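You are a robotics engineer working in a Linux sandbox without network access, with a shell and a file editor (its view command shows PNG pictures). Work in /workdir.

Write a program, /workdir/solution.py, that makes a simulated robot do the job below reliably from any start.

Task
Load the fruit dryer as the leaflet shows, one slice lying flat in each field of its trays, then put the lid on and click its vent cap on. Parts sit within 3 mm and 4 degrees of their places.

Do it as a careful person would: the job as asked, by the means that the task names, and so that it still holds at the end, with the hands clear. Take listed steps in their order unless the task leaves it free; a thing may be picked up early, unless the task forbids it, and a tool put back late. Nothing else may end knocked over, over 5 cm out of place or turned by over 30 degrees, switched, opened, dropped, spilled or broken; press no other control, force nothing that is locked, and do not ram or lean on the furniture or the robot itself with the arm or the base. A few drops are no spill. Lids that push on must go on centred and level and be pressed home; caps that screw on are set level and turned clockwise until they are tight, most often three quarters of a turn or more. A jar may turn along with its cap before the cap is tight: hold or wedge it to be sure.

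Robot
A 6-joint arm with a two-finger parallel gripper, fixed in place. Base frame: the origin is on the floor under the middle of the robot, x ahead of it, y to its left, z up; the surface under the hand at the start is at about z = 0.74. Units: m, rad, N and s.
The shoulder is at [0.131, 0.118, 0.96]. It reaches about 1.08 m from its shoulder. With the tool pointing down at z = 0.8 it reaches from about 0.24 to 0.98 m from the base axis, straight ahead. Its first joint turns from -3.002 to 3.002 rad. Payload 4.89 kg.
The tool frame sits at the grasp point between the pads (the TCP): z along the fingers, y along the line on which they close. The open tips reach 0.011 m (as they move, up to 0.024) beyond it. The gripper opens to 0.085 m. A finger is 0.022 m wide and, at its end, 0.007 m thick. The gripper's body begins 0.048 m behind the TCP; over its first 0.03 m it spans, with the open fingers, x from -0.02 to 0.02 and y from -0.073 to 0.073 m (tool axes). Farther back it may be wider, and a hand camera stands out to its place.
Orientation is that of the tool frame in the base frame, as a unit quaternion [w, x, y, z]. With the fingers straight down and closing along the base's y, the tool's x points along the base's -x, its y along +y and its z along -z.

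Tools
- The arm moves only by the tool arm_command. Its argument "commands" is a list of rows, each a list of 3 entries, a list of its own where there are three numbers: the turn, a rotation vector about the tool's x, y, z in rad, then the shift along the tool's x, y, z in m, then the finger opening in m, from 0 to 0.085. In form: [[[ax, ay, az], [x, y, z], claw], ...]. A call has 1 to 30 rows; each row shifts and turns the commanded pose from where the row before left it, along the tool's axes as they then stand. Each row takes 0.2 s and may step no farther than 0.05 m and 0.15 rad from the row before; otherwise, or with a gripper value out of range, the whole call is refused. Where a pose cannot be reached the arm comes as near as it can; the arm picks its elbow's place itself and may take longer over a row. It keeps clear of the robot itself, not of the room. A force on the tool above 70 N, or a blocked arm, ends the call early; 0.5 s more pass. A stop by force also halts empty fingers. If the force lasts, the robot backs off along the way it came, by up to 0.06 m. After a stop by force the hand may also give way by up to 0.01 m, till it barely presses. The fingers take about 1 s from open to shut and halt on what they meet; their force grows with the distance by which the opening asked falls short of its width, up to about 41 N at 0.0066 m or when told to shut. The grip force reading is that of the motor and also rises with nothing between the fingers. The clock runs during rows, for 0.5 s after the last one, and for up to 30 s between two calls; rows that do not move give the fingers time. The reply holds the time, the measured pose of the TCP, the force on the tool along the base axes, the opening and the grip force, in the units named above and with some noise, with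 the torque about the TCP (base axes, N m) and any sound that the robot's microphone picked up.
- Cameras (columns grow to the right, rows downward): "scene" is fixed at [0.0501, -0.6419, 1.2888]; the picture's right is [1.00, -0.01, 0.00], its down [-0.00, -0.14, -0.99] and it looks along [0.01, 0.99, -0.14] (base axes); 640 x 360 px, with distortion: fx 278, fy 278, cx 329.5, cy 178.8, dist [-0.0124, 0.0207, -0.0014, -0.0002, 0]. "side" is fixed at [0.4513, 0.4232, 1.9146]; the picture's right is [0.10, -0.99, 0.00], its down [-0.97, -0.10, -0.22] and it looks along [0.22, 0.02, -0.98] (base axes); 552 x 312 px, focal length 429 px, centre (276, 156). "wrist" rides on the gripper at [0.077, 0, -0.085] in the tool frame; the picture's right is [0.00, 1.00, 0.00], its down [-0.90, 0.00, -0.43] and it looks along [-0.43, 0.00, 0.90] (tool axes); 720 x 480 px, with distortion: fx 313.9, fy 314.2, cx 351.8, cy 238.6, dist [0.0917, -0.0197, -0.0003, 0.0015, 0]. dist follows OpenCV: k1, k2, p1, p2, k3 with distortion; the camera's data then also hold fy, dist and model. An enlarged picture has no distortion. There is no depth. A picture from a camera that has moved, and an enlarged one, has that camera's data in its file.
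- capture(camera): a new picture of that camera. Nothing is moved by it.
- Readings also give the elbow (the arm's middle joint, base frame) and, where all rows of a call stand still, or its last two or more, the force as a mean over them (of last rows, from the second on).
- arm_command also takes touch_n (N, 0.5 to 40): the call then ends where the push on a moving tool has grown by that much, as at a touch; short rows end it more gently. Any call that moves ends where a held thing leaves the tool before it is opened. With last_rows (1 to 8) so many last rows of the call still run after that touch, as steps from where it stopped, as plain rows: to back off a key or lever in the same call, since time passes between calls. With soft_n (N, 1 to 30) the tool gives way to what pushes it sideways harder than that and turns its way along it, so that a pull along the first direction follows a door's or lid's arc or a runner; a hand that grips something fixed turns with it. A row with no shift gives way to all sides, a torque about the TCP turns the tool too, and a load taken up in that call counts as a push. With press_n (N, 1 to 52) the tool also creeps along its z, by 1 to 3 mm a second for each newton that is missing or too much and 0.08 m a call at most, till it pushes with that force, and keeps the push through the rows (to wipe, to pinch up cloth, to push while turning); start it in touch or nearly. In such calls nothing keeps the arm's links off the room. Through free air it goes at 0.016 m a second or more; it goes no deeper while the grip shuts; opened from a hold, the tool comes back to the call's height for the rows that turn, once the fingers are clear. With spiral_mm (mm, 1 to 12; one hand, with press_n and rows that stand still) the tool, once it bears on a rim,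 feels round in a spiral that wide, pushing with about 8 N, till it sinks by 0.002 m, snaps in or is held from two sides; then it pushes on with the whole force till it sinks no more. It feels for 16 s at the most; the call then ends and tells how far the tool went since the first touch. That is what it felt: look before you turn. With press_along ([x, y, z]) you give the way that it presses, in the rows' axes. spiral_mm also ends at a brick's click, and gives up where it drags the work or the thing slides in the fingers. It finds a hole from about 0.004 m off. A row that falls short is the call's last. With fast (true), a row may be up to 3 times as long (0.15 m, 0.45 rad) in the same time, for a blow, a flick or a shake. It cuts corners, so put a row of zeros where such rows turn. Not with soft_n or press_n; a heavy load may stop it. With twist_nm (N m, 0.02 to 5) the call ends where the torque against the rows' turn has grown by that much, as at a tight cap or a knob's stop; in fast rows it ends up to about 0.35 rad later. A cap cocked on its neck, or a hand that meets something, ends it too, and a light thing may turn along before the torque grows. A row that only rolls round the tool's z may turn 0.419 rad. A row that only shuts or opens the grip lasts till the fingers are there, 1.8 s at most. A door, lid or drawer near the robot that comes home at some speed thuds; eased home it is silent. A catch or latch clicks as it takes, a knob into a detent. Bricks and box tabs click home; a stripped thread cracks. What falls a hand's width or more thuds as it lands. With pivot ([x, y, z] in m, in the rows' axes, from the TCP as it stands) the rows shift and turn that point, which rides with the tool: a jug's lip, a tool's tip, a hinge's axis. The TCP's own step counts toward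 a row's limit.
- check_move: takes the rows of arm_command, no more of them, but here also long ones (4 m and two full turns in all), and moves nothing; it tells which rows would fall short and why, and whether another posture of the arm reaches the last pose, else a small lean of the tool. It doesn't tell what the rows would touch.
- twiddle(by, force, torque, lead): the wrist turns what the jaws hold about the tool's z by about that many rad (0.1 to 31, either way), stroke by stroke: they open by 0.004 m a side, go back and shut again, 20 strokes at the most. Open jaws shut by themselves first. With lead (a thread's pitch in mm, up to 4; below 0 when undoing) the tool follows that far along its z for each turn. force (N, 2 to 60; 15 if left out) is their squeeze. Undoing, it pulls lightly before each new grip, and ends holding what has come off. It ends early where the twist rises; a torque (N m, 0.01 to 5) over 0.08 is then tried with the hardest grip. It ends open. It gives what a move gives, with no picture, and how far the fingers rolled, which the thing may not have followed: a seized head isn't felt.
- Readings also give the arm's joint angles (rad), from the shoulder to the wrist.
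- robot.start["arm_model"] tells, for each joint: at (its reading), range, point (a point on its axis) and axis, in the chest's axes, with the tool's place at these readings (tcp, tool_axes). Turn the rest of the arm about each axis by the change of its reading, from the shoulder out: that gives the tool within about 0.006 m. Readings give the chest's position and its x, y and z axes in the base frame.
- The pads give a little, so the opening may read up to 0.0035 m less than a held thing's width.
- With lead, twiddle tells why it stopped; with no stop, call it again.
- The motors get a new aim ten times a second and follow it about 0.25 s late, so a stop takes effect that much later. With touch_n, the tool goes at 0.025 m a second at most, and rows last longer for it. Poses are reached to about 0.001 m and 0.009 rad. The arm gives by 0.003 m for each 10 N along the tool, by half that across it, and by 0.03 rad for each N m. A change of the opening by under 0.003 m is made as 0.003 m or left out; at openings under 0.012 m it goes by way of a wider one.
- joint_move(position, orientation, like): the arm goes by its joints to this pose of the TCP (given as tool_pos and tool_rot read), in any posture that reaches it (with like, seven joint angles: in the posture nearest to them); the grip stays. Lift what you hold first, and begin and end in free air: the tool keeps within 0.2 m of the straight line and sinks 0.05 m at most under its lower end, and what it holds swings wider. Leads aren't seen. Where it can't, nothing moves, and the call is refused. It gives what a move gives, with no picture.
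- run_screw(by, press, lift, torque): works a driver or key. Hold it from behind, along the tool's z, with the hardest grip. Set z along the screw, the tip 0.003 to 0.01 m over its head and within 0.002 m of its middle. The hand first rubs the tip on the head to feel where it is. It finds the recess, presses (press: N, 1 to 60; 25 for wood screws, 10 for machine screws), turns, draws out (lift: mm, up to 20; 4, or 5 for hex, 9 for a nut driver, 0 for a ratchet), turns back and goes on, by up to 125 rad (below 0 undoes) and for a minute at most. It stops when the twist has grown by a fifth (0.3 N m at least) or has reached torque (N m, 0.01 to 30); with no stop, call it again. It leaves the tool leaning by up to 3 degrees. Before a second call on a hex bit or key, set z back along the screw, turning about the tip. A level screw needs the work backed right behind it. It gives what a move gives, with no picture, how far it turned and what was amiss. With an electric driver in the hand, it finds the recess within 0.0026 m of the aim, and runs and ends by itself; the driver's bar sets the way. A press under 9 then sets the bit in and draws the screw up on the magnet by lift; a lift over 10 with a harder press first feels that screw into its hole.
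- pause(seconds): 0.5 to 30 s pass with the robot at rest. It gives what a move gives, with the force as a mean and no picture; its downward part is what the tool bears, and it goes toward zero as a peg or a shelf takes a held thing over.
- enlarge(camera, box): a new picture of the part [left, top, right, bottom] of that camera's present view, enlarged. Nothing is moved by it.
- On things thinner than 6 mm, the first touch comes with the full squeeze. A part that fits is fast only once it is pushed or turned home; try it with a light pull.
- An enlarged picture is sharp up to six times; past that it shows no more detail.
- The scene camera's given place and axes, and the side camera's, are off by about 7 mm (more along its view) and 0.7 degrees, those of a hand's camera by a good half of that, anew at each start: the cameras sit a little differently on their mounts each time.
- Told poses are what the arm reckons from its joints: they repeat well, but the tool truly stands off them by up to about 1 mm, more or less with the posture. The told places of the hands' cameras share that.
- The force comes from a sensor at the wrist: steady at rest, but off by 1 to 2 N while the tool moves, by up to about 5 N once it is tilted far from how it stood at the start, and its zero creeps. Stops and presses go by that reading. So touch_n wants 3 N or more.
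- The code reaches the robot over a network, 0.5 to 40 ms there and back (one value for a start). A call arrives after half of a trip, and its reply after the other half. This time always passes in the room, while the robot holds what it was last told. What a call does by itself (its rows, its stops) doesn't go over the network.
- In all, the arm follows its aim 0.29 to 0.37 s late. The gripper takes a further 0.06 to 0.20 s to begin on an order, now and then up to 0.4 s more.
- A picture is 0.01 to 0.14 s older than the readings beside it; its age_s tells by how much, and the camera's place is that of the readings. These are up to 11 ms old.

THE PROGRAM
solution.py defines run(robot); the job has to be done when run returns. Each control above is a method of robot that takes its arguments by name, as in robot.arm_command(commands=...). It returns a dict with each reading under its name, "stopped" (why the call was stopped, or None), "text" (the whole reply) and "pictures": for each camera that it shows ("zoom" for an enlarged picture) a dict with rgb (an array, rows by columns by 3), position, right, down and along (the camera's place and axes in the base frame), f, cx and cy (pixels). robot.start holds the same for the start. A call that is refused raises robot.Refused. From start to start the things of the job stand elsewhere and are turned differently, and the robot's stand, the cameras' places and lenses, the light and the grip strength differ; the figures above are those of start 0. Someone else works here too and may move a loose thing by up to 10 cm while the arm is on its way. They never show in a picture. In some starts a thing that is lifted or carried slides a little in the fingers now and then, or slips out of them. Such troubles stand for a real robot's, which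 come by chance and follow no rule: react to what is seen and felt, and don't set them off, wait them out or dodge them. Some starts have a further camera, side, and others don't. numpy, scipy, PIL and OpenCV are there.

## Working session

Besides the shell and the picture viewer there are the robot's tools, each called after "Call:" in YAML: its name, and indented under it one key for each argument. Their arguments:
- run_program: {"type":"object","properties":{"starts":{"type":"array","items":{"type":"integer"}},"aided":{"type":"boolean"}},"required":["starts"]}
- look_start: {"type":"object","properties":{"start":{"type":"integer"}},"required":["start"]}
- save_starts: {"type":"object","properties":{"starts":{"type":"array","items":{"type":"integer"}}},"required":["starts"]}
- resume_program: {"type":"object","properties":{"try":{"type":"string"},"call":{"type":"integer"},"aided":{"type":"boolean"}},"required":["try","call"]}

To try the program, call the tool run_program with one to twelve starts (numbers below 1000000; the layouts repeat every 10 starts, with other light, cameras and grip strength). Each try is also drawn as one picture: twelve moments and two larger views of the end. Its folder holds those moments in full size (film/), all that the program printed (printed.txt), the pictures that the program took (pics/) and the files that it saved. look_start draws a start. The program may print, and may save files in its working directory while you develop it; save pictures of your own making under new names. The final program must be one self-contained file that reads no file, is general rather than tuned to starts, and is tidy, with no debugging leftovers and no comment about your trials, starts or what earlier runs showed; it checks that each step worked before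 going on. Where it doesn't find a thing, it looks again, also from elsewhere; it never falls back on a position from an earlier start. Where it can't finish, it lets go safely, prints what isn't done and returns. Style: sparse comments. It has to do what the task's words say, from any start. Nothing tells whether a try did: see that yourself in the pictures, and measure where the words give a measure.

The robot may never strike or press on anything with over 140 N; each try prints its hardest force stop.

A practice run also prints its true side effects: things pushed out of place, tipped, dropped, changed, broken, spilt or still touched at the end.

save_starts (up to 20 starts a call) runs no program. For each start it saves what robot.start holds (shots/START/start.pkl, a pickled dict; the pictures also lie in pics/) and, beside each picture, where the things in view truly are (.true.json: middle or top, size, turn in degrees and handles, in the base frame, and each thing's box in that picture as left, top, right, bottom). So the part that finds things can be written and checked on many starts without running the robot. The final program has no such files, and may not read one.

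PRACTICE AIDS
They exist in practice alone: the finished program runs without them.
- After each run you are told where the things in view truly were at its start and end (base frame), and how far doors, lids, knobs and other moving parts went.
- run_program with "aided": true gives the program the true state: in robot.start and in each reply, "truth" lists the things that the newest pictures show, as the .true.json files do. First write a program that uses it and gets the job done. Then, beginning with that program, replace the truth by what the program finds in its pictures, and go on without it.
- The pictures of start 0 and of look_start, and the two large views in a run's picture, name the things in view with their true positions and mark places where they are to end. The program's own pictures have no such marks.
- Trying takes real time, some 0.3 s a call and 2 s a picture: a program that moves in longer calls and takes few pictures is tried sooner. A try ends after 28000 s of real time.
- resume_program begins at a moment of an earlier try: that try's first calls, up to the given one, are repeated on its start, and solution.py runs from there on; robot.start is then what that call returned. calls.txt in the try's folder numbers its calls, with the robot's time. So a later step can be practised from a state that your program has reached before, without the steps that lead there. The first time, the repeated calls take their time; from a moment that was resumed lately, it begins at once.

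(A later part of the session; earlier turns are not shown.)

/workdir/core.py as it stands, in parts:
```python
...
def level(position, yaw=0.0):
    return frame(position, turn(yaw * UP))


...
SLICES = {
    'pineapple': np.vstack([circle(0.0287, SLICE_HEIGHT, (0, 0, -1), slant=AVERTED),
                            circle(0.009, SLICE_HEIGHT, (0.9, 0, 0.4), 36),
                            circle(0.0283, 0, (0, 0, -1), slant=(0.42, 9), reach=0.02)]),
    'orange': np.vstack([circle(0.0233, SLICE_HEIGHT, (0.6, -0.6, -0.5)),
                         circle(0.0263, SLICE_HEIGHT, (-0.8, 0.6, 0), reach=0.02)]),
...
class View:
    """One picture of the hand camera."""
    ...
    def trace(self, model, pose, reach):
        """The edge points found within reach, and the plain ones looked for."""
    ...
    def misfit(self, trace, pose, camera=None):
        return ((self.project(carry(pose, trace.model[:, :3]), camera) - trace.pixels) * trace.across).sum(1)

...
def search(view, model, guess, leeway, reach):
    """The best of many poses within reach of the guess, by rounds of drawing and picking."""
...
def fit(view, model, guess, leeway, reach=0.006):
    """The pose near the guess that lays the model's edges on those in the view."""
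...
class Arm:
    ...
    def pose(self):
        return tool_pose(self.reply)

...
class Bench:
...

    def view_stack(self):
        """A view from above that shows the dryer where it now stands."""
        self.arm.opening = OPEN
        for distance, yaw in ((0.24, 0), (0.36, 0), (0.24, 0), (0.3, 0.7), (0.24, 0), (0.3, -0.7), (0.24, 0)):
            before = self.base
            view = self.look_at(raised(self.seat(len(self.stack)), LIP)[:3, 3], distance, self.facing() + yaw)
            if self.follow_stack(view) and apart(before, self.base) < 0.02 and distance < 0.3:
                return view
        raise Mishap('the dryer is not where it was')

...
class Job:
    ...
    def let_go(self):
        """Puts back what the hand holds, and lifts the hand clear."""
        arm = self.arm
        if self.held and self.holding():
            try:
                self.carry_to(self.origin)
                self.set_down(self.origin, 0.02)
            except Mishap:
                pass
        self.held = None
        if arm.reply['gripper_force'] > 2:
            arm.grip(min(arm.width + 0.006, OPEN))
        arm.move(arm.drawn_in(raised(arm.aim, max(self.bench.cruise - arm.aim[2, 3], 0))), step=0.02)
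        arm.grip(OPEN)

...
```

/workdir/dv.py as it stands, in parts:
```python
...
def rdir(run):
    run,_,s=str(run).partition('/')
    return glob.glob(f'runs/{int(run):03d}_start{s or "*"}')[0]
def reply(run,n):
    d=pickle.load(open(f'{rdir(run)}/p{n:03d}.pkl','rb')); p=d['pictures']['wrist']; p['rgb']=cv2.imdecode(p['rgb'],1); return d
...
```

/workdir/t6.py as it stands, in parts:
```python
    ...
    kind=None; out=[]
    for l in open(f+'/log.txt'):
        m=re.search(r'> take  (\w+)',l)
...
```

```bash
cd /workdir && cat > t8.py <<'E'
from dv import *
import re
def wid(run,n,fruit):
    d=reply(run,n); v=View(d,np.eye(4),np.ones(3))
    t=min([x for x in d['truth'] if fruit in x['name']],key=lambda x:np.linalg.norm(np.array(x['centre'])-v.tool[:3,3]))
    g=level(np.array(t['centre'])-[0,0,.005])
    model=SLICES[fruit]; f=fit(v,model,g,np.array([.02,.02,.005,.01,.01,.001]),.008)
    tr,_=v.trace(model[:60],f.pose,.003)
    e=v.misfit(tr,f.pose); sc=v.focal[0]/np.linalg.norm(v.pose[:3,3]-f.pose[:3,3])
    n3=tr.model[:,3:6]@f.pose[:3,:3].T
    a=np.abs(n3@v.tool[:3,1])>.9
    return -2*np.median(e[a])/sc*1e3+2*np.median(e[~a&(np.abs(n3@v.tool[:3,1])<.45)])/sc*1e3, f.pose[2,3]
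for run in sys.argv[1:]:
    print(run)
    for l in open(rdir(run)+'/log.txt'):
        if l.startswith('REF'):
            w=l.split(); print('  ref',w[1],'%.2f %.4f'%wid(run,int(w[2]),w[1]))
        if l.startswith('RES'):
            w=l.split(); print(l.strip()[4:],'dent %.2f %.4f'%wid(run,int(w[-1]),w[1]))
E
python t8.py 14/0 14/1 14/3
```

```text
14/0
  ref kiwi 0.10 0.7461
kiwi True 0.045 51.3/0.2 48.3/0.1 45.6/1.0 lift 45.6/0.7 okTrue z0.772 tilt0 P4 after 5 dent 0.07 0.7462
kiwi True 0.044 50.5/0.1 47.1/0.0 42.9/1.2 lift 42.9/1.0 okTrue z0.771 tilt0 P6 after 7 dent 0.12 0.7460
kiwi True 0.043 49.8/0.0 46.7/0.1 43.3/1.0 lift 43.3/0.7 okTrue z0.771 tilt0 P8 after 9 dent 0.10 0.7462
kiwi True 0.042 47.9/0.1 45.2/0.2 41.4/1.6 lift 41.4/1.5 okTrue z0.771 tilt0 P10 after 11 dent 0.08 0.7462
kiwi True 0.041 47.5/0.1 44.5/0.1* 40.3/3.1 lift 40.3/2.8 okTrue z0.771 tilt0 P12 after 13 dent 0.11 0.7460
kiwi True 0.04 46.4/0.1 43.3/0.9 39.9/3.4 lift 39.9/3.7 okTrue z0.771 tilt0 P14 after 15 dent 0.09 0.7462
  ref kiwi 0.14 0.7461
kiwi False 0.045 44.8/1.3 lift 44.8/0.5 okTrue z0.772 tilt0 P17 after 18 dent 0.13 0.7462
kiwi False 0.044 44.1/0.9 lift 44.1/0.2 okTrue z0.772 tilt0 P19 after 20 dent 0.08 0.7461
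kiwi False 0.043 43.3/0.7 lift 43.3/0.9 okTrue z0.771 tilt0 P21 after 22 dent 0.10 0.7465
kiwi False 0.042 42.9/0.9* lift 42.6/0.4 okTrue z0.772 tilt0 P23 after 24 dent -0.64 0.7429
kiwi False 0.041 40.7/2.1 lift 40.7/0.6 okTrue z0.771 tilt0 P25 after 26 dent -0.59 0.7430
kiwi False 0.04 40.3/1.9 lift 40.3/1.4 okTrue z0.771 tilt0 P27 after 28 dent -0.59 0.7429
  ref kiwi 0.10 0.7460
kiwi True 0.043 49.0/0.0 46.0/0.1 43.7/0.6 lift 43.7/1.1 okTrue z0.771 tilt0 P30 after 31 dent 0.10 0.7460
kiwi True 0.043 49.0/0.0 46.4/0.1 42.2/2.0 lift 42.2/2.1 okTrue z0.771 tilt0 P32 after 33 dent 0.11 0.7463
kiwi True 0.043 49.8/0.0 46.7/0.1 43.3/0.8 lift 43.3/1.0 okTrue z0.771 tilt0 P34 after 35 dent 0.09 0.7466
  ref orange 0.09 0.7477
orange True 0.055 60.8/0.0 58.1/0.0 55.1/0.9 lift 55.1/0.8 okTrue z0.772 tilt0 P37 after 38 dent 0.16 0.7477
orange True 0.054 60.0/0.1 57.4/0.1 54.7/1.7 lift 54.7/1.4 okTrue z0.772 tilt0 P39 after 40 dent 0.11 0.7476
orange True 0.053 59.7/0.0 56.6/0.1 54.0/3.9 lift 54.0/3.7 okTrue z0.771 tilt0 P41 after 42 dent 0.06 0.7475
orange True 0.052 58.5/0.1 55.5/0.2 52.4/1.2* lift 52.4/1.3 okTrue z0.772 tilt0 P43 after 44 dent -1.16 0.7428
  ref pineapple 0.16 0.7470
pineapple True 0.057 63.1/0.0 60.0/0.0 57.8/1.4 lift 57.8/1.2 okTrue z0.771 tilt0 P46 after 47 dent 0.29 0.7473
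pineapple True 0.056 62.3/0.1 59.7/0.1 57.4/4.8* lift 57.4/3.9 okTrue z0.772 tilt0 P48 after 49 dent 0.19 0.7471
pineapple True 0.055 61.9/0.0 58.1/0.5 56.6/9.1 lift 56.6/9.0 okTrue z0.772 tilt0 P50 after 51 dent 0.18 0.7471
pineapple True 0.054 60.0/0.0 57.8/1.7 56.6/9.3 lift 56.6/9.3 okTrue z0.772 tilt0 P52 after 53 dent 0.25 0.7474
14/1
  ref kiwi 0.03 0.7559
kiwi True 0.045 51.2/0.1 48.3/0.1 45.4/0.3 lift 45.4/0.5 okTrue z0.772 tilt0 P4 after 5 dent -0.01 0.7558
kiwi True 0.044 50.6/0.0 47.4/0.1 44.5/0.4* lift 44.5/0.6 okTrue z0.772 tilt0 P6 after 7 dent 0.04 0.7558
kiwi True 0.043 49.3/0.0 46.1/0.1 43.2/1.5 lift 43.2/1.2 okTrue z0.771 tilt0 P8 after 9 dent 0.03 0.7558
kiwi True 0.042 48.0/0.1 45.1/0.7 41.9/1.4 lift 41.9/1.4 okTrue z0.771 tilt0 P10 after 11 dent 0.06 0.7559
kiwi True 0.041 47.7/0.0 44.2/0.7 41.6/1.6 lift 41.6/1.4 okTrue z0.771 tilt0 P12 after 13 dent 0.06 0.7559
kiwi True 0.04 46.4/0.0 50.9/1.1* 40.6/2.2 lift 40.6/2.1 okTrue z0.771 tilt0 P14 after 15 dent -0.02 0.7558
  ref kiwi -0.00 0.7559
kiwi False 0.045 45.4/0.3 lift 46.1/0.4 okTrue z0.772 tilt0 P17 after 18 dent 0.02 0.7558
kiwi False 0.044 44.2/0.3 lift 44.2/0.6 okTrue z0.772 tilt0 P19 after 20 dent -0.05 0.7560
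kiwi False 0.043 43.2/1.0 lift 43.2/1.0 okTrue z0.772 tilt0 P21 after 22 dent 0.07 0.7559
kiwi False 0.042 42.9/1.4 lift 42.9/0.9 okTrue z0.772 tilt0 P23 after 24 dent 0.04 0.7559
kiwi False 0.041 45.1/1.3* lift 41.6/1.9 okTrue z0.772 tilt0 P25 after 26 dent 0.05 0.7559
kiwi False 0.04 40.6/2.6 lift 40.6/2.0 okTrue z0.772 tilt0 P27 after 28 dent 0.02 0.7557
  ref kiwi -0.05 0.7558
kiwi True 0.043 49.6/0.1 46.4/0.1 43.2/1.9 lift 43.2/0.0 okTrue z0.772 tilt0 P30 after 31 dent -0.01 0.7560
kiwi True 0.043 49.3/0.0 46.1/0.1 43.2/0.9 lift 43.2/1.2 okTrue z0.771 tilt0 P32 after 33 dent 0.09 0.7558
kiwi True 0.043 48.6/0.2 46.1/0.0 43.2/1.1 lift 43.2/0.5 okTrue z0.772 tilt0 P34 after 35 dent 0.01 0.7557
  ref orange -0.11 0.7574
orange True 0.055 61.1/0.1 57.9/0.0 55.7/0.8 lift 55.7/0.3 okTrue z0.772 tilt0 P37 after 38 dent -0.02 0.7577
orange True 0.054 60.5/0.1 57.3/0.2 59.5/1.8* lift 54.7/0.0 okTrue z0.772 tilt0 P39 after 40 dent -0.28 0.7560
orange True 0.053 59.5/0.1 57.0/0.0 53.8/3.0 lift 53.8/2.6 okTrue z0.771 tilt0 P41 after 42 dent -0.25 0.7559
orange True 0.052 58.2/0.1 55.7/0.0 53.1/4.3 lift 53.1/4.1 okTrue z0.772 tilt0 P43 after 44 dent -0.24 0.7561
  ref pineapple 0.01 0.7571
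pineapple True 0.057 63.7/0.1 60.8/0.0 57.6/0.0 lift 57.6/0.0 okTrue z0.757 tilt0 P46 after 47 dent 0.06 0.7568
pineapple True 0.056 62.7/0.2 59.5/0.0 57.3/0.7 lift 57.3/1.4 okTrue z0.772 tilt0 P48 after 49 dent -0.02 0.7570
pineapple True 0.055 60.8/0.0 57.9/0.1 56.3/4.5 lift 56.3/5.3 okTrue z0.772 tilt0 P50 after 51 dent 0.12 0.7568
pineapple True 0.054 60.2/0.1 57.3/0.1 56.0/7.9 lift 56.0/7.6 okTrue z0.771 tilt0 P52 after 53 dent -0.00 0.7570
14/3
  ref kiwi 0.10 0.7540
kiwi True 0.045 51.2/0.1 48.4/0.1 45.6/0.4 lift 45.6/0.3 okTrue z0.772 tilt0 P4 after 5 dent 0.09 0.7540
kiwi True 0.044 50.4/0.0 47.3/0.1 44.9/0.1* lift 44.4/0.2 okTrue z0.772 tilt0 P6 after 7 dent 0.08 0.7539
kiwi True 0.043 49.2/0.0 46.4/0.1 42.8/1.6 lift 42.8/1.1 okTrue z0.772 tilt0 P8 after 9 dent 0.07 0.7542
kiwi True 0.042 48.8/0.0 46.0/0.5 42.8/1.4* lift 42.8/0.4 okTrue z0.772 tilt0 P10 after 11 dent 0.14 0.7540
kiwi True 0.041 46.8/0.1 43.9/1.1 43.9/0.8* lift 41.5/0.1 okFalse z0.757 tilt0 P12 after 13 dent -0.13 0.7516
kiwi True 0.04 46.0/0.0 43.7/1.2 42.8/0.3* lift 40.4/0.0 okTrue z0.756 tilt0 P14 after 15 dent -0.58 0.7497
  ref kiwi 0.10 0.7542
kiwi False 0.045 45.1/0.3 lift 45.1/0.2 okTrue z0.772 tilt0 P17 after 18 dent 0.05 0.7541
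kiwi False 0.044 44.4/0.5* lift 44.4/0.2 okTrue z0.772 tilt0 P19 after 20 dent 0.05 0.7541
kiwi False 0.043 43.7/0.7 lift 43.7/0.4 okTrue z0.772 tilt0 P21 after 22 dent 0.08 0.7539
kiwi False 0.042 43.2/1.0* lift 42.8/1.0 okTrue z0.772 tilt0 P23 after 24 dent -0.11 0.7534
kiwi False 0.041 41.3/2.6 lift 41.3/1.5 okTrue z0.771 tilt0 P25 after 26 dent -0.10 0.7533
kiwi False 0.04 39.1/3.4 lift 39.1/0.0 okTrue z0.757 tilt0 P27 after 28 dent -0.09 0.7534
  ref kiwi 0.10 0.7539
kiwi True 0.043 49.6/0.1 46.8/0.1 43.2/1.0 lift 43.2/1.1 okTrue z0.772 tilt0 P30 after 31 dent 0.09 0.7540
kiwi True 0.043 49.9/0.1 46.0/0.1 42.8/1.4 lift 42.4/1.1 okTrue z0.772 tilt0 P32 after 33 dent 0.16 0.7542
kiwi True 0.043 49.2/0.1 46.4/0.0 42.4/1.6 lift 42.4/1.2 okTrue z0.771 tilt0 P34 after 35 dent 0.15 0.7539
  ref orange 0.09 0.7558
orange True 0.055 61.2/0.0 58.0/0.1 55.6/0.6 lift 55.6/0.6 okTrue z0.772 tilt0 P37 after 38 dent 0.07 0.7559
orange True 0.054 60.4/0.0 57.1/0.0 54.4/3.2 lift 54.4/3.6 okTrue z0.771 tilt0 P39 after 40 dent 0.09 0.7555
orange True 0.053 58.8/0.1 55.9/0.2 59.2/0.9* lift 53.6/1.5 okTrue z0.772 tilt0 P41 after 42 dent -0.50 0.7533
orange True 0.052 58.3/0.1 55.2/0.1 52.8/4.2 lift 52.8/4.0 okTrue z0.772 tilt0 P43 after 44 dent -0.43 0.7535
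  ref pineapple 0.15 0.7553
pineapple True 0.057 63.6/0.1 60.4/0.1 58.0/1.5 lift 58.0/1.0 okTrue z0.773 tilt0 P46 after 47 dent 0.21 0.7555
pineapple True 0.056 62.8/0.1 58.8/0.0 57.1/3.6 lift 57.1/3.4 okTrue z0.772 tilt0 P48 after 49 dent 0.12 0.7553
pineapple True 0.055 61.2/0.0 58.0/0.0 57.1/6.6 lift 57.1/6.2 okTrue z0.772 tilt0 P50 after 51 dent 0.15 0.7553
pineapple True 0.054 60.7/0.0 58.0/0.7 56.9/9.1 lift 56.9/9.1 okTrue z0.772 tilt0 P52 after 53 dent 0.10 0.7552
```

```bash
cd /workdir && python - <<'E'
import re
for s in (0,1,3):
    L=open(f'runs/014_start{s}/log.txt').read().split('\n'); t0=0; out=[]
    for l in L:
        m=re.search(r'#(\d+) t(\S+) n(\d+) .* F (\[.*\]) w (\S+) (\S+)(.*)',l)
        if m:
            t=float(m[2])
            if m[3]=='1': out.append(f"{float(m[5])*1e3:.1f}({t-t0:.1f}s{'*' if 'left' in m[7] else ''})")
            t0=t
        if l.startswith('RES'): print(s,*l.split()[1:4],*out); out=[]
E
```

```text
0 kiwi True 0.045 51.3(1.1s) 48.3(1.6s) 45.6(1.7s) 58.5(1.4s)
0 kiwi True 0.044 50.5(1.1s) 47.1(1.6s) 42.9(1.6s) 57.8(1.3s)
0 kiwi True 0.043 49.8(1.2s) 46.7(1.6s) 43.3(1.6s) 58.1(1.3s)
0 kiwi True 0.042 47.9(1.1s) 45.2(1.7s) 41.4(1.1s) 58.5(1.3s)
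0 kiwi True 0.041 47.5(1.3s) 44.5(1.7s*) 40.3(1.1s) 58.5(1.4s)
0 kiwi True 0.04 46.4(1.4s) 43.3(1.6s) 39.9(1.1s) 57.8(1.3s)
0 kiwi False 0.045 44.8(1.1s) 58.1(1.3s)
0 kiwi False 0.044 44.1(1.3s) 58.1(1.3s)
0 kiwi False 0.043 43.3(1.3s) 58.5(1.3s)
0 kiwi False 0.042 42.9(1.9s*) 58.5(1.3s)
0 kiwi False 0.041 40.7(1.5s) 57.8(1.3s)
0 kiwi False 0.04 40.3(1.5s) 58.1(1.3s)
0 kiwi True 0.043 49.0(1.3s) 46.0(1.6s) 43.7(1.7s) 58.5(1.3s)
0 kiwi True 0.043 49.0(1.1s) 46.4(1.6s) 42.2(1.6s) 57.8(1.4s)
0 kiwi True 0.043 49.8(1.2s) 46.7(1.6s) 43.3(1.6s) 58.1(1.3s)
0 orange True 0.055 60.8(1.3s) 58.1(1.6s) 55.1(1.7s) 68.0(1.4s)
0 orange True 0.054 60.0(1.1s) 57.4(1.6s) 54.7(1.6s) 68.8(1.3s)
0 orange True 0.053 59.7(1.3s) 56.6(1.7s) 54.0(1.6s) 68.4(1.3s)
0 orange True 0.052 58.5(1.1s) 55.5(1.6s) 52.4(2.0s*) 68.4(1.1s)
0 pineapple True 0.057 63.1(1.1s) 60.0(1.6s) 57.8(1.6s) 70.3(1.1s)
0 pineapple True 0.056 62.3(1.2s) 59.7(1.6s) 57.4(1.7s*) 69.9(1.4s)
0 pineapple True 0.055 61.9(1.4s) 58.1(1.6s) 56.6(1.6s) 69.9(1.3s)
0 pineapple True 0.054 60.0(1.3s) 57.8(1.7s) 56.6(1.8s) 69.9(1.3s)
1 kiwi True 0.045 51.2(1.1s) 48.3(1.5s) 45.4(1.6s) 58.2(1.3s)
1 kiwi True 0.044 50.6(1.1s) 47.4(1.6s) 44.5(1.5s*) 57.9(1.3s)
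1 kiwi True 0.043 49.3(1.3s) 46.1(1.5s) 43.2(1.5s) 57.9(1.1s)
1 kiwi True 0.042 48.0(1.1s) 45.1(1.5s) 41.9(1.3s) 57.6(1.2s)
1 kiwi True 0.041 47.7(1.0s) 44.2(1.6s) 41.6(1.1s) 58.2(1.3s)
1 kiwi True 0.04 46.4(1.3s) 50.9(1.6s*) 40.6(1.5s) 58.2(1.3s)
1 kiwi False 0.045 45.4(1.0s) 57.6(1.1s)
1 kiwi False 0.044 44.2(1.3s) 57.9(1.3s)
1 kiwi False 0.043 43.2(1.3s) 57.9(1.3s)
1 kiwi False 0.042 42.9(1.2s) 58.2(1.3s)
1 kiwi False 0.041 45.1(2.2s*) 58.2(1.2s)
1 kiwi False 0.04 40.6(1.9s) 58.2(1.2s)
1 kiwi True 0.043 49.6(1.5s) 46.4(1.6s) 43.2(1.5s) 57.9(1.3s)
1 kiwi True 0.043 49.3(1.0s) 46.1(1.6s) 43.2(1.5s) 57.9(1.3s)
1 kiwi True 0.043 48.6(1.0s) 46.1(1.6s) 43.2(1.5s) 57.9(1.3s)
1 orange True 0.055 61.1(1.1s) 57.9(1.5s) 55.7(1.6s) 68.5(1.3s)
1 orange True 0.054 60.5(1.1s) 57.3(1.5s) 59.5(1.7s*) 68.8(1.3s)
1 orange True 0.053 59.5(1.1s) 57.0(1.5s) 53.8(1.7s) 68.5(1.3s)
1 orange True 0.052 58.2(1.1s) 55.7(1.5s) 53.1(1.6s) 68.8(1.3s)
1 pineapple True 0.057 63.7(1.0s) 60.8(1.6s) 57.6(1.5s) 70.7(1.1s)
1 pineapple True 0.056 62.7(1.0s) 59.5(1.6s) 57.3(0.9s) 70.1(1.3s)
1 pineapple True 0.055 60.8(1.1s) 57.9(1.5s) 56.3(1.6s) 70.1(1.3s)
1 pineapple True 0.054 60.2(1.1s) 57.3(1.5s) 56.0(1.6s) 70.7(1.3s)
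3 kiwi True 0.045 51.2(1.0s) 48.4(1.4s) 45.6(1.5s) 58.3(1.2s)
3 kiwi True 0.044 50.4(1.1s) 47.3(1.4s) 44.9(1.7s*) 58.3(1.2s)
3 kiwi True 0.043 49.2(1.3s) 46.4(1.4s) 42.8(1.4s) 58.8(1.0s)
3 kiwi True 0.042 48.8(1.0s) 46.0(1.4s) 42.8(1.5s*) 58.0(1.0s)
3 kiwi True 0.041 46.8(1.2s) 43.9(1.5s) 43.9(1.4s*) 58.0(2.1s)
3 kiwi True 0.04 46.0(1.1s) 43.7(0.8s) 42.8(1.7s*) 58.0(2.5s)
3 kiwi False 0.045 45.1(1.2s) 58.3(1.0s)
3 kiwi False 0.044 44.4(1.8s*) 58.0(1.2s)
3 kiwi False 0.043 43.7(1.4s) 58.3(1.0s)
3 kiwi False 0.042 43.2(1.9s*) 58.0(1.2s)
3 kiwi False 0.041 41.3(1.2s) 58.3(1.6s)
3 kiwi False 0.04 39.1(1.4s) 57.6(1.1s)
3 kiwi True 0.043 49.6(1.0s) 46.8(1.4s) 43.2(1.4s) 58.0(1.2s)
3 kiwi True 0.043 49.9(1.2s) 46.0(1.4s) 42.8(1.1s) 58.3(1.2s)
3 kiwi True 0.043 49.2(1.0s) 46.4(1.5s) 42.4(1.4s) 58.0(1.2s)
3 orange True 0.055 61.2(1.0s) 58.0(1.5s) 55.6(1.4s) 68.4(1.2s)
3 orange True 0.054 60.4(1.1s) 57.1(1.4s) 54.4(1.4s) 67.9(1.3s)
3 orange True 0.053 58.8(1.0s) 55.9(1.4s) 59.2(1.7s*) 68.4(1.2s)
3 orange True 0.052 58.3(1.3s) 55.2(1.4s) 52.8(1.4s) 68.4(1.3s)
3 pineapple True 0.057 63.6(1.1s) 60.4(1.4s) 58.0(1.4s) 70.1(1.1s)
3 pineapple True 0.056 62.8(1.0s) 58.8(1.4s) 57.1(1.5s) 70.1(1.0s)
3 pineapple True 0.055 61.2(1.2s) 58.0(1.5s) 57.1(0.8s) 70.8(1.2s)
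3 pineapple True 0.054 60.7(1.0s) 58.0(1.4s) 56.9(1.7s) 70.3(1.2s)
```

```bash
cd /workdir && cat > t9.py <<'E'
import re,sys
from dv import *
for run in sys.argv[1:]:
    print('==',run)
    L=open(rdir(run)+'/log.txt').read().split('\n'); t0=0; ctx=''; last=None; out=[]
    for i,l in enumerate(L):
        m=re.search(r'> (set_down|nudge|lay|take|view_stack)  ?(.*)',l)
        if m:
            ctx=m[1]
            if ctx in('lay','nudge'): out.append(ctx+' '+m[2][:28])
        m=re.search(r'#(\d+) t(\S+) n(\d+) .* F (\[.*\]) w (\S+) (\S+)(.*)',l)
        if m:
            t=float(m[2])
            if ctx=='set_down' and not 'let_go' in L[i-1]: out.append(f"{float(m[5])*1e3:.1f}({t-t0:.1f}s{'T' if 'force on' in m[7] else ''}){m[4].replace(' ','')}")
            t0=t
        if '< follow_stack = True' in l and ctx=='view_stack':
            m=re.search(r'-> \[(\S+) (\S+) \S+ y(\S+)',L[i-1]); p=np.array([float(m[1])*1e3,float(m[2])*1e3,float(m[3])])
            if last is not None and out: print(*out,'d',(p-last).round(1))
            last=p; out=[]
E
python t9.py 13/0 13/1 13/2 13/3 | cut -c1-220
```

```text
== 13/0
4.9(3.3sT)[2.3,0.7,-1.2] 18.6(1.3s)[0.2,0.0,0.0] 18.6(1.6s)[-0.3,-0.6,-0.4] d [-0.5 -0.6  0. ]
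lay pineapple (-0.0740 0.0390) 55.9(5.9sT)[0.6,-0.1,-0.1] 60.4(1.2s)[-0.1,-0.2,-0.4] 60.4(1.5s)[-0.3,-0.6,-0.3] 60.4(1.5s)[-0.4,-0.8,-0.5] 85.1(1.3s)[-0.3,-0.4,-1.0] d [0.1 0.1 0. ]
lay pineapple (-0.0740 0.0390) 55.9(4.2s)[-0.1,-0.6,3.0] 60.4(1.8s)[-0.2,-0.2,-0.6] 60.4(1.5s)[0.3,-0.4,-0.5] d [-0.4 -0.1  0. ]
lay pineapple (0.0000 0.0390) 55.9(4.2s)[-0.5,-0.5,2.1] 60.4(1.8s)[0.1,-0.4,-0.2] 60.4(1.5s)[-0.1,-0.3,-0.5] d [ 0.5  0.1 -0.1]
lay pineapple (0.0740 0.0390) 55.1(4.1s)[0.1,-0.5,-0.3] 59.7(1.1s)[0.1,-0.5,-0.3] 59.7(1.5s)[-0.3,-0.1,-0.5] d [-0.2  0.   0.1]
nudge pineapple [0.7984 0.3704 0.8 d [0. 0. 0.]
lay pineapple (-0.0740 -0.0390) 55.9(3.9sT)[0.8,-0.6,-0.8] 60.0(1.1s)[4.8,-0.4,-0.3] 60.4(1.5s)[0.0,-0.2,-1.1] d [-1.   1.3  1. ]
nudge pineapple [0.7333 0.5236 0.8 d [-0.6  0.1  0.1]
lay pineapple (0.0000 -0.0390) 55.5(4.1s)[0.3,-0.3,-0.3] 59.7(1.1s)[3.7,-1.2,-0.2] 60.0(1.5s)[-0.1,0.2,-0.5] d [-2.4  0.7  1.2]
nudge pineapple [0.8087 0.5219 0.8 d [ 0.   0.  -0.1]
nudge pineapple [0.7262 0.4500 0.8 d [-0.1  0.   0. ]
lay pineapple (0.0740 -0.0390) 54.7(4.1s)[0.2,0.3,0.0] 58.5(1.1s)[2.3,1.2,-0.3] 59.3(1.5s)[1.0,0.0,0.1] d [-0.7 -0.6  0. ]
nudge pineapple [0.7179 0.3766 0.8 d [-0.2 -0.2  0. ]
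== 13/1
4.8(3.3sT)[0.1,0.4,0.1] 18.9(1.3s)[0.0,0.2,0.1] 18.9(1.5s)[-0.4,-0.2,-1.0] d [-0.3 -0.1  0.2]
lay pineapple (-0.0740 0.0390) 56.3(4.3s)[0.7,0.5,0.7] 60.5(1.1s)[2.9,-0.8,-0.4] 60.5(1.4s)[-0.5,0.0,-0.9] d [-0.8  1.  -0.1]
nudge pineapple [0.8078 0.5120 0.8 d [0.2 0.1 0. ]
lay pineapple (0.0000 0.0390) 55.7(4.2s)[-0.5,0.0,2.6] 60.2(1.1s)[-0.4,0.5,-0.3] 60.5(1.5s)[-0.5,0.3,-0.7] d [-0.4 -0.3  0. ]
nudge pineapple [0.8099 0.4400 0.8 d [-0.1  0.   0. ]
lay pineapple (0.0740 0.0390) 55.0(4.4sT)[-0.2,-0.1,0.9] 59.5(1.1s)[-0.4,0.0,0.6] 59.5(1.4s)[-0.5,0.3,-1.0] d [0.3 0.2 0. ]
lay pineapple (-0.0740 -0.0390) 56.0(4.2s)[-0.3,-0.1,1.3] 60.5(1.8s)[3.1,-0.9,3.3] 60.5(1.5s)[-0.3,0.4,-1.0] d [-1.3  0.4  1. ]
nudge pineapple [0.7289 0.5109 0.8 d [0.2 0.2 0. ]
lay pineapple (0.0000 -0.0390) 56.0(4.0s)[0.0,0.1,-0.3] 60.2(1.1s)[1.8,-0.9,-0.4] 60.5(1.5s)[-0.5,0.3,0.0] d [-0.7 -0.4  0. ]
nudge pineapple [0.7291 0.4368 0.8 d [0.1 0.2 0. ]
lay pineapple (0.0740 -0.0390) 56.3(4.2sT)[0.0,0.4,1.0] 60.8(1.7s)[0.1,0.1,-0.1] 60.8(1.5s)[-0.3,0.4,-0.3] d [-0.3  0.   0. ]
4.8(3.6sT)[-0.1,-0.1,-0.1] 18.9(1.3s)[0.2,-0.3,0.3] 18.9(1.4s)[0.2,0.4,-0.6] d [0.8 0.7 0. ]
lay orange (-0.0740 0.0390) 53.1(4.1s)[-0.1,0.3,0.2] 57.6(1.0s)[0.3,0.4,0.8] 57.6(1.5s)[0.3,0.1,-0.4] d [-0.6 -0.1  0.2]
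nudge orange [0.8037 0.5143 0.8363 d [-0.1  0.2  0. ]
lay orange (0.0000 0.0390) 53.1(4.0s)[0.0,0.1,0.1] 58.2(1.1s)[0.4,-0.1,0.5] 58.2(1.5s)[-0.3,0.6,-0.4] d [-0.2  0.  -0.1]
nudge orange [0.8075 0.4408 0.8363 d [-0.2 -0.2  0. ]
lay orange (0.0740 0.0390) 53.1(4.1s)[-0.1,0.3,0.5] 57.6(1.0s)[0.0,0.2,0.6] 57.6(1.5s)[0.1,0.4,-0.3] d [0.1 0.2 0. ]
nudge orange [0.8108 0.3674 0.8362 d [-0.1 -0.1  0. ]
lay kiwi (-0.0740 -0.0390) d [0.1 0.2 0. ]
lay kiwi (-0.0740 -0.0390) d [-0.3 -0.3 -0.1]
nudge kiwi [0.7259 0.5133 0.8347 y d [0.2 0.  0. ]
lay kiwi (0.0000 -0.0390) d [-0.3  0.1  0.1]
lay kiwi (0.0000 -0.0390) d [0.1 0.  0. ]
lay kiwi (0.0000 -0.0390) d [ 0.1 -0.1  0. ]
== 13/2
4.7(3.2sT)[0.5,-0.6,0.6] 18.7(2.1s)[0.1,-0.2,0.2] 18.7(1.5s)[-0.3,-0.7,-0.2] d [0.2 0.5 0. ]
lay pineapple (-0.0740 0.0390) 56.4(5.7sT)[-0.4,-0.2,0.1] 60.8(1.7s)[-0.1,-0.2,0.0] 60.8(1.4s)[0.1,-0.3,0.3] 60.8(1.5s)[0.0,0.0,0.0] 85.3(1.2s)[-0.3,-0.2,-0.1] d [0. 0. 0.]
lay pineapple (-0.0740 0.0390) 56.4(4.2s)[-0.1,-0.2,2.8] 60.3(1.0s)[3.6,1.2,1.5] 60.8(1.5s)[0.4,-0.1,0.3] d [-0.9 -0.7  0. ]
nudge pineapple [0.8052 0.5289 0.8 d [0.2 0.2 0. ]
lay pineapple (0.0000 0.0390) 55.9(4.1s)[0.1,0.4,0.2] 59.5(1.0s)[2.5,0.1,0.3] 60.3(1.5s)[0.0,-0.1,0.0] d [-0.5 -0.6  0. ]
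nudge pineapple [0.8057 0.4531 0.8 d [0.1 0.1 0.1]
lay pineapple (0.0740 0.0390) 54.9(3.9s)[0.2,-0.2,0.6] 58.8(1.1s)[1.9,0.7,0.6] 58.8(1.4s)[0.4,6.4,-3.1] d [ 2.5 -4.1 -2. ]
nudge pineapple [0.8135 0.5255 0.8 d [-0.3 -0.1  0. ]
nudge pineapple [0.8138 0.4520 0.8 d [0.2 0.2 0. ]
lay pineapple (-0.0740 -0.0390) 55.9(3.3sT)[0.5,-0.2,-0.1] 55.9(3.0s)[-0.4,0.1,0.1] 55.9(6.9sT)[0.0,0.0,0.9] 60.3(1.0s)[-0.1,0.2,0.8] 60.3(1.5s)[0.2,-0.1,-0.3] 60.3(1.4s)[0.0,0.0,0.9] 85.3(1.2s)[-0.2,-0.3,0.6] d [-2.1  0
nudge pineapple [0.8096 0.5273 0.8 d [ 0.   0.  -0.1]
lay pineapple (-0.0740 -0.0390) 55.9(6.8sT)[0.6,-0.5,0.7] 60.1(1.8s)[3.2,-1.0,2.1] 60.3(1.5s)[-0.3,-0.1,0.4] d [-2.4  1.5  1.2]
nudge pineapple [0.8076 0.3822 0.8 d [ 0.2 -0.2  0. ]
nudge pineapple [0.7270 0.5215 0.8 d [0.2 0.2 0. ]
lay pineapple (0.0000 -0.0390) 55.9(2.9sT)[0.8,-0.4,-0.3] 55.9(3.1s)[-0.1,-0.2,-0.2] 55.9(6.6s)[0.1,-0.2,0.6] 55.9(1.2sT)[-0.4,-0.4,1.0] 60.3(1.7s)[0.1,-0.3,0.9] 60.3(1.4s)[0.3,-0.1,0.6] 60.3(1.5s)[-0.2,-0.4,0.4] 85.3(1.
lay pineapple (0.0000 -0.0390) 55.6(3.9s)[-0.2,0.5,0.5] 59.3(1.1s)[3.3,-0.5,1.0] 60.1(1.4s)[-0.1,-0.2,0.6] d [-3.4  0.7  1.3]
nudge pineapple [0.7237 0.5262 0.8 d [-0.1 -0.1  0. ]
nudge pineapple [0.7269 0.4478 0.8 d [-0.2 -0.2  0. ]
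lay pineapple (0.0740 -0.0390) 54.9(3.9s)[-0.3,0.1,0.6] 58.5(1.1s)[2.7,0.4,0.1] 59.5(1.4s)[-0.4,0.1,0.2] d [-2.3 -1.4 -1.3]
lay pineapple (0.0000 -0.0390) d [0. 0. 0.]
nudge pineapple [0.8016 0.4538 0.8 d [ 0.1 -0.1  0. ]
nudge pineapple [0.7239 0.3748 0.8 d [0.  0.1 0. ]
lay pineapple (0.0000 -0.0390) d [ 0.  -0.2  0. ]
== 13/3
4.8(3.3sT)[-0.3,-0.1,0.2] 18.7(1.2s)[0.3,0.1,0.1] 18.7(1.5s)[0.0,0.1,-0.5] d [-0.1  0.2  0.1]
lay pineapple (-0.0740 0.0390) 56.4(4.2sT)[0.0,0.5,0.4] 60.7(1.0s)[0.0,0.1,-0.2] 60.7(1.5s)[0.1,0.1,-0.6] d [-0.2  0.   0. ]
lay pineapple (0.0000 0.0390) 55.6(4.5sT)[0.4,-0.3,0.3] 59.5(1.0s)[2.6,-0.5,0.3] 60.0(1.4s)[0.4,0.1,-0.2] d [-0.4 -0.1 -0.2]
nudge pineapple [0.8013 0.4386 0.8 d [ 0.1 -0.2  0.1]
lay pineapple (0.0740 0.0390) 55.2(4.2s)[0.0,0.0,2.0] 59.5(1.4s)[1.0,-0.6,-0.3] 60.0(1.5s)[-0.1,0.1,-0.5] d [-0.1  0.3  0. ]
nudge pineapple [0.8019 0.3653 0.8 d [ 0.1 -0.1  0. ]
lay pineapple (-0.0740 -0.0390) 55.9(4.0s)[0.5,-0.2,0.1] 59.5(1.6s)[3.4,-0.8,0.4] 60.4(1.4s)[-0.2,0.0,-0.4] d [-1.6  0.9  1.3]
nudge pineapple [0.7224 0.5112 0.8 d [ 0.1 -0.1 -0.1]
lay pineapple (0.0000 -0.0390) 56.4(4.1s)[0.0,0.1,2.7] 60.0(1.1s)[3.0,-0.1,0.9] 60.7(1.4s)[0.5,-0.2,-0.5] d [-5.3  1.2  1.5]
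nudge pineapple [0.7185 0.5137 0.8 d [0.  0.1 0. ]
nudge pineapple [0.7223 0.4378 0.8 d [ 0.2 -0.1  0. ]
lay pineapple (0.0740 -0.0390) 56.4(4.2s)[0.0,0.2,2.6] 60.4(1.0s)[1.1,-0.1,-0.5] 60.7(1.4s)[0.0,-0.1,-0.6] d [-0.5 -0.3 -0.1]
```

```bash
cd /workdir && sed -n '571,600p' runs/013_start1/log.txt | cut -c1-200 | grep -v choose_grasp; cat > t10.py <<'E'
import re,sys
from dv import *
def P(s): 
    w=s.split(); return np.array([float(w[0]),float(w[1]),float(w[2])])
for run in sys.argv[1:]:
    print('==',run)
    L=open(rdir(run)+'/log.txt').read().split('\n')
    for i,l in enumerate(L):
        if '> check_hold' in l and 'PIC' in L[i+1]:
            n=int(L[i+1].split()[-1]); m=re.search(r'fit V\d+ (\d+) \[(.*)\] -> \[(.*)\] sup (\S+)',L[i+2])
            if int(m[1])>500: continue
            d=reply(run,n); g,s=P(m[2]),P(m[3])
            t=min([x for x in d['truth'] if 'slice' in x['name'] or 'ring' in x['name']],key=lambda x:np.linalg.norm(np.array(x['centre'])-s))
            tc=np.array(t['centre'])-[0,0,.005]
            o=f"{n} {t['name'][:4]} sup {m[4]} {m[3].split()[-1]} true tilt {t['tilt']} guess-true {((g-tc)*1e3).round(1)} seen-true {((s-tc)*1e3).round(1)}"
            m2=re.search(r'fit V\d+ (\d+) \[(.*)\] -> \[(.*)\] sup (\S+)',L[i+5])
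            if m2:
                s2=P(m2[3]); t2=max([x for x in d['truth'] if 'tray' in x['name']],key=lambda x:x['centre'][2])
                o+=f" tray prev-true {((P(m2[2])-t2['centre'])[:2]*1e3).round(1)} now-true {((s2-t2['centre'])[:2]*1e3).round(1)} sup {m2[4]}"
            print(o)
E
python t10.py 13/0 13/1 13/2 13/3
```

```text
  > lay  pineapple (-0.0740 -0.0390)
    > hint  pineapple
    < hint = [0.6828 0.1725 0.7474 y-0.0 t0.2]
    > take  pineapple [0.6828 0.1725 0.7474 y-0.0 t0.2] ((0.8128 0.0000) (0.5628 0.0000) (1.0628 0.0000) (0.3128 0.0000) (1.3128 0.0000) (0.0628 0.0000) (1.5628 0.0000) (-0.1872 0.0000) (1.8128 0.0000
      #88 t172.2 n11 [0.6828, 0.172, 0.8178] F [-0.2, 0.7, 0.3] w 0.0704 0.1
      #89 PIC 30
      fit V30 156 [0.6828 0.1725 0.7474 y-0.0 t0.2] -> [0.6808 0.1721 0.7530 y-0.0 t0.8] sup 1.00 sp 0.23
        #90 t175.5 n13 [0.6808, 0.1717, 0.7741] F [-0.3, 0.2, 0.5] w 0.0704 0.1
      < lower  [0.6808 0.1721 0.7740 y-133.4 t180.0] = 0.0001
      #91 t176.8 n1 [0.6807, 0.1717, 0.7744] F [-0.5, 0.4, 1.4] w 0.056 11.7
    > carry_to  [0.7315 0.5137 0.8078 y46.6 t0.0]
      #92 t180.1 n13 [0.7306, 0.5136, 0.8642] F [-0.2, 0.1, -0.5] w 0.056 12.1
    > check_hold 
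      #93 PIC 31
      fit V31 156 [0.7306 0.5140 0.8428 y46.6 t0.2] -> [0.7328 0.5158 0.8399 y46.6 t1.2] sup 0.85 sp 0.44
    < check_hold = V31
    > follow_stack  V31
      fit V31 1134 [0.7725 0.4408 0.7988 y-88.4 t0.0] -> [0.7729 0.4408 0.7988 y-88.4 t0.0] sup 0.96 sp 0.07
    < follow_stack = True
    > set_down  [0.7318 0.5137 0.8078 y46.6 t0.0]
        #94 t184.3 n17 [0.7296, 0.5113, 0.8294] F [-0.3, -0.1, 1.3] w 0.056 12.4
      < lower  [0.7298 0.5116 0.8327 y-133.6 t179.7] 0.0040 = -0.0033
      #95 t186.1 n1 [0.731, 0.5108, 0.8303] F [3.1, -0.9, 3.3] w 0.0605 0.1
      #96 t187.6 n4 [0.7293, 0.5112, 0.8631] F [-0.3, 0.4, -1.0] w 0.0605 0.1
  > view_stack 
    #97 t190.1 n9 [0.8017, 0.4418, 0.9817] F [-0.9, 0.3, -0.3] w 0.0851 0.0
    #98 PIC 32
    > follow_stack  V32
== 13/0
20 pine sup 0.64 t1.0 true tilt 0 guess-true [-0.2  0.4 -1.1] seen-true [-0.4  0.5 -1.2]
23 pine sup 0.86 t0.5 true tilt 0 guess-true [-1.1  1.6 -1.9] seen-true [ 0.9  1.2 -2.8] tray prev-true [-0.5  0.6] now-true [0.  0.5] sup 0.78
26 pine sup 0.84 t1.1 true tilt 0 guess-true [-0.4  0.9 -1.5] seen-true [ 1.1  2.1 -3.2] tray prev-true [-0.9  0.5] now-true [-0.1  0.5] sup 0.83
29 pine sup 0.84 t1.2 true tilt 0 guess-true [-0.9  1.1 -1.5] seen-true [ 1.7  2.8 -5. ] tray prev-true [-0.4  0.6] now-true [-0.3  0.7] sup 0.82
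33 pine sup 0.83 t2.4 true tilt 0 guess-true [ 0.2  0.4 -1.4] seen-true [ 3.7  3.3 -6.6] tray prev-true [-0.6  0.6] now-true [0.  0.1] sup 0.93
37 pine sup 0.76 t2.4 true tilt 0 guess-true [ 1.2  0.  -1.5] seen-true [ 3.7  2.6 -6.3] tray prev-true [-1.2  0. ] now-true [-0.2 -0.2] sup 0.65
42 pine sup 0.79 t1.8 true tilt 0 guess-true [-0.5  0.7  0.9] seen-true [ 3.1  3.4 -5.2] tray prev-true [-0.7  0.7] now-true [-0.1  0.6] sup 0.66
== 13/1
20 pine sup 1.00 t1.2 true tilt 0 guess-true [ 0.2 -0.2  0.2] seen-true [ 3.2  3.  -3.4] tray prev-true [0.3 0.8] now-true [0.3 1. ] sup 0.78
24 pine sup 0.84 t1.1 true tilt 0 guess-true [-0.2  0.   1.5] seen-true [ 2.2  2.2 -1.3] tray prev-true [0.7 0.9] now-true [0.9 0.8] sup 0.92
28 pine sup 0.84 t0.6 true tilt 0 guess-true [0.  0.6 0.6] seen-true [ 1.4  1.8 -1. ] tray prev-true [0.2 0.6] now-true [0.8 0.7] sup 0.88
31 pine sup 0.85 t1.2 true tilt 0 guess-true [0.6 1.  0.8] seen-true [ 2.8  2.8 -2.1] tray prev-true [0.5 0.8] now-true [0.9 0.8] sup 0.96
35 pine sup 0.79 t1.7 true tilt 0 guess-true [-0.8  1.2  0.7] seen-true [ 2.8  3.2 -3.5] tray prev-true [0.4 0.4] now-true [0.6 0.2] sup 0.93
39 pine sup 0.71 t0.5 true tilt 0 guess-true [ 0.1 -0.1  0.5] seen-true [0.7 0.5 0. ] tray prev-true [0.8 0.2] now-true [1.1 0.3] sup 1.00
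48 oran sup 0.96 t2.4 true tilt 0 guess-true [0.1 0.8 1. ] seen-true [ 3.4  3.6 -2.9] tray prev-true [0.4 0.6] now-true [0.8 0.6] sup 1.00
52 oran sup 0.97 t3.2 true tilt 0 guess-true [0.7 0.1 1.6] seen-true [ 3.4  3.8 -3.5] tray prev-true [-0.3  0.7] now-true [-0.1  0.6] sup 0.80
56 oran sup 0.96 t3.2 true tilt 0 guess-true [-0.6  0.4  1.6] seen-true [ 2.8  3.5 -3.3] tray prev-true [0.3 0.5] now-true [0.3 0.9] sup 0.82
== 13/2
20 pine sup 0.67 t0.6 true tilt 0 guess-true [-0.1  0.  -0.2] seen-true [ 0.8 -0.1 -0.6]
23 pine sup 0.86 t0.2 true tilt 0 guess-true [-0.7  0.2  0.4] seen-true [ 1.1  0.9 -1.6] tray prev-true [ 0.4 -0.8] now-true [ 0.3 -0.5] sup 0.88
27 pine sup 0.83 t1.4 true tilt 0 guess-true [-0.6 -0.1 -0.7] seen-true [ 2.1  1.5 -3.5] tray prev-true [ 0.7 -0.3] now-true [ 0.4 -0.2] sup 0.94
31 pine sup 0.85 t1.5 true tilt 0 guess-true [-0.5 -0.1  0.1] seen-true [ 2.2  2.2 -3.7] tray prev-true [ 0.3 -0.8] now-true [ 0.2 -0.5] sup 0.95
36 pine sup 0.83 t2.5 true tilt 0 guess-true [-0.4  0.   0. ] seen-true [ 3.6  2.8 -4.7] tray prev-true [ 0.7 -0.8] now-true [ 0.5 -0.8] sup 0.90
40 pine sup 0.85 t2.1 true tilt 0 guess-true [-1.  -0.3  0.1] seen-true [ 2.9  2.7 -4.3] tray prev-true [ 0.6 -0.3] now-true [0.7 0. ] sup 0.97
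45 pine sup 0.72 t2.5 true tilt 0 guess-true [-0.7  0.1  0.7] seen-true [ 3.   2.8 -4.5] tray prev-true [ 0.6 -0.8] now-true [ 0.3 -0.9] sup 0.93
48 pine sup 0.78 t2.4 true tilt 0 guess-true [-0.4  0.1 -0.6] seen-true [ 3.   2.9 -4.9] tray prev-true [ 1. -1.] now-true [ 0.9 -0.9] sup 0.90
53 pine sup 0.78 t1.9 true tilt 0 guess-true [-0.1 -0.3 -0.4] seen-true [ 2.9  2.6 -4.5] tray prev-true [ 0.3 -0.6] now-true [ 0.5 -0.1] sup 1.00
== 13/3
20 pine sup 0.82 t0.8 true tilt 0 guess-true [ 0.3  1.3 -0.5] seen-true [ 0.   0.7 -0.6] tray prev-true [-0.1  0.4] now-true [0.  0.5] sup 0.89
23 pine sup 0.85 t1.3 true tilt 0 guess-true [ 0.1 -0.1 -0.8] seen-true [ 2.4  2.4 -3.9] tray prev-true [-0.3  0.4] now-true [-0.4  0.5] sup 0.90
27 pine sup 0.85 t0.8 true tilt 0 guess-true [-0.2  0.8 -0.4] seen-true [ 2.3  2.2 -3. ] tray prev-true [0.4 0.1] now-true [0.5 0.5] sup 0.90
31 pine sup 0.82 t1.9 true tilt 0 guess-true [-0.2  0.5 -0.4] seen-true [ 3.2  2.3 -4.9] tray prev-true [0.4 0.3] now-true [0.5 0.2] sup 0.97
35 pine sup 0.77 t0.8 true tilt 0 guess-true [-0.4 -0.1 -0.3] seen-true [ 1.6  1.7 -2.8] tray prev-true [-0.1  0.1] now-true [-0.1 -0.1] sup 0.91
40 pine sup 0.75 t1.0 true tilt 0 guess-true [-0.9  0.2  0.1] seen-true [ 0.7  1.1 -2.2] tray prev-true [-0.2  0.3] now-true [-0.2  0.3] sup 1.00
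```

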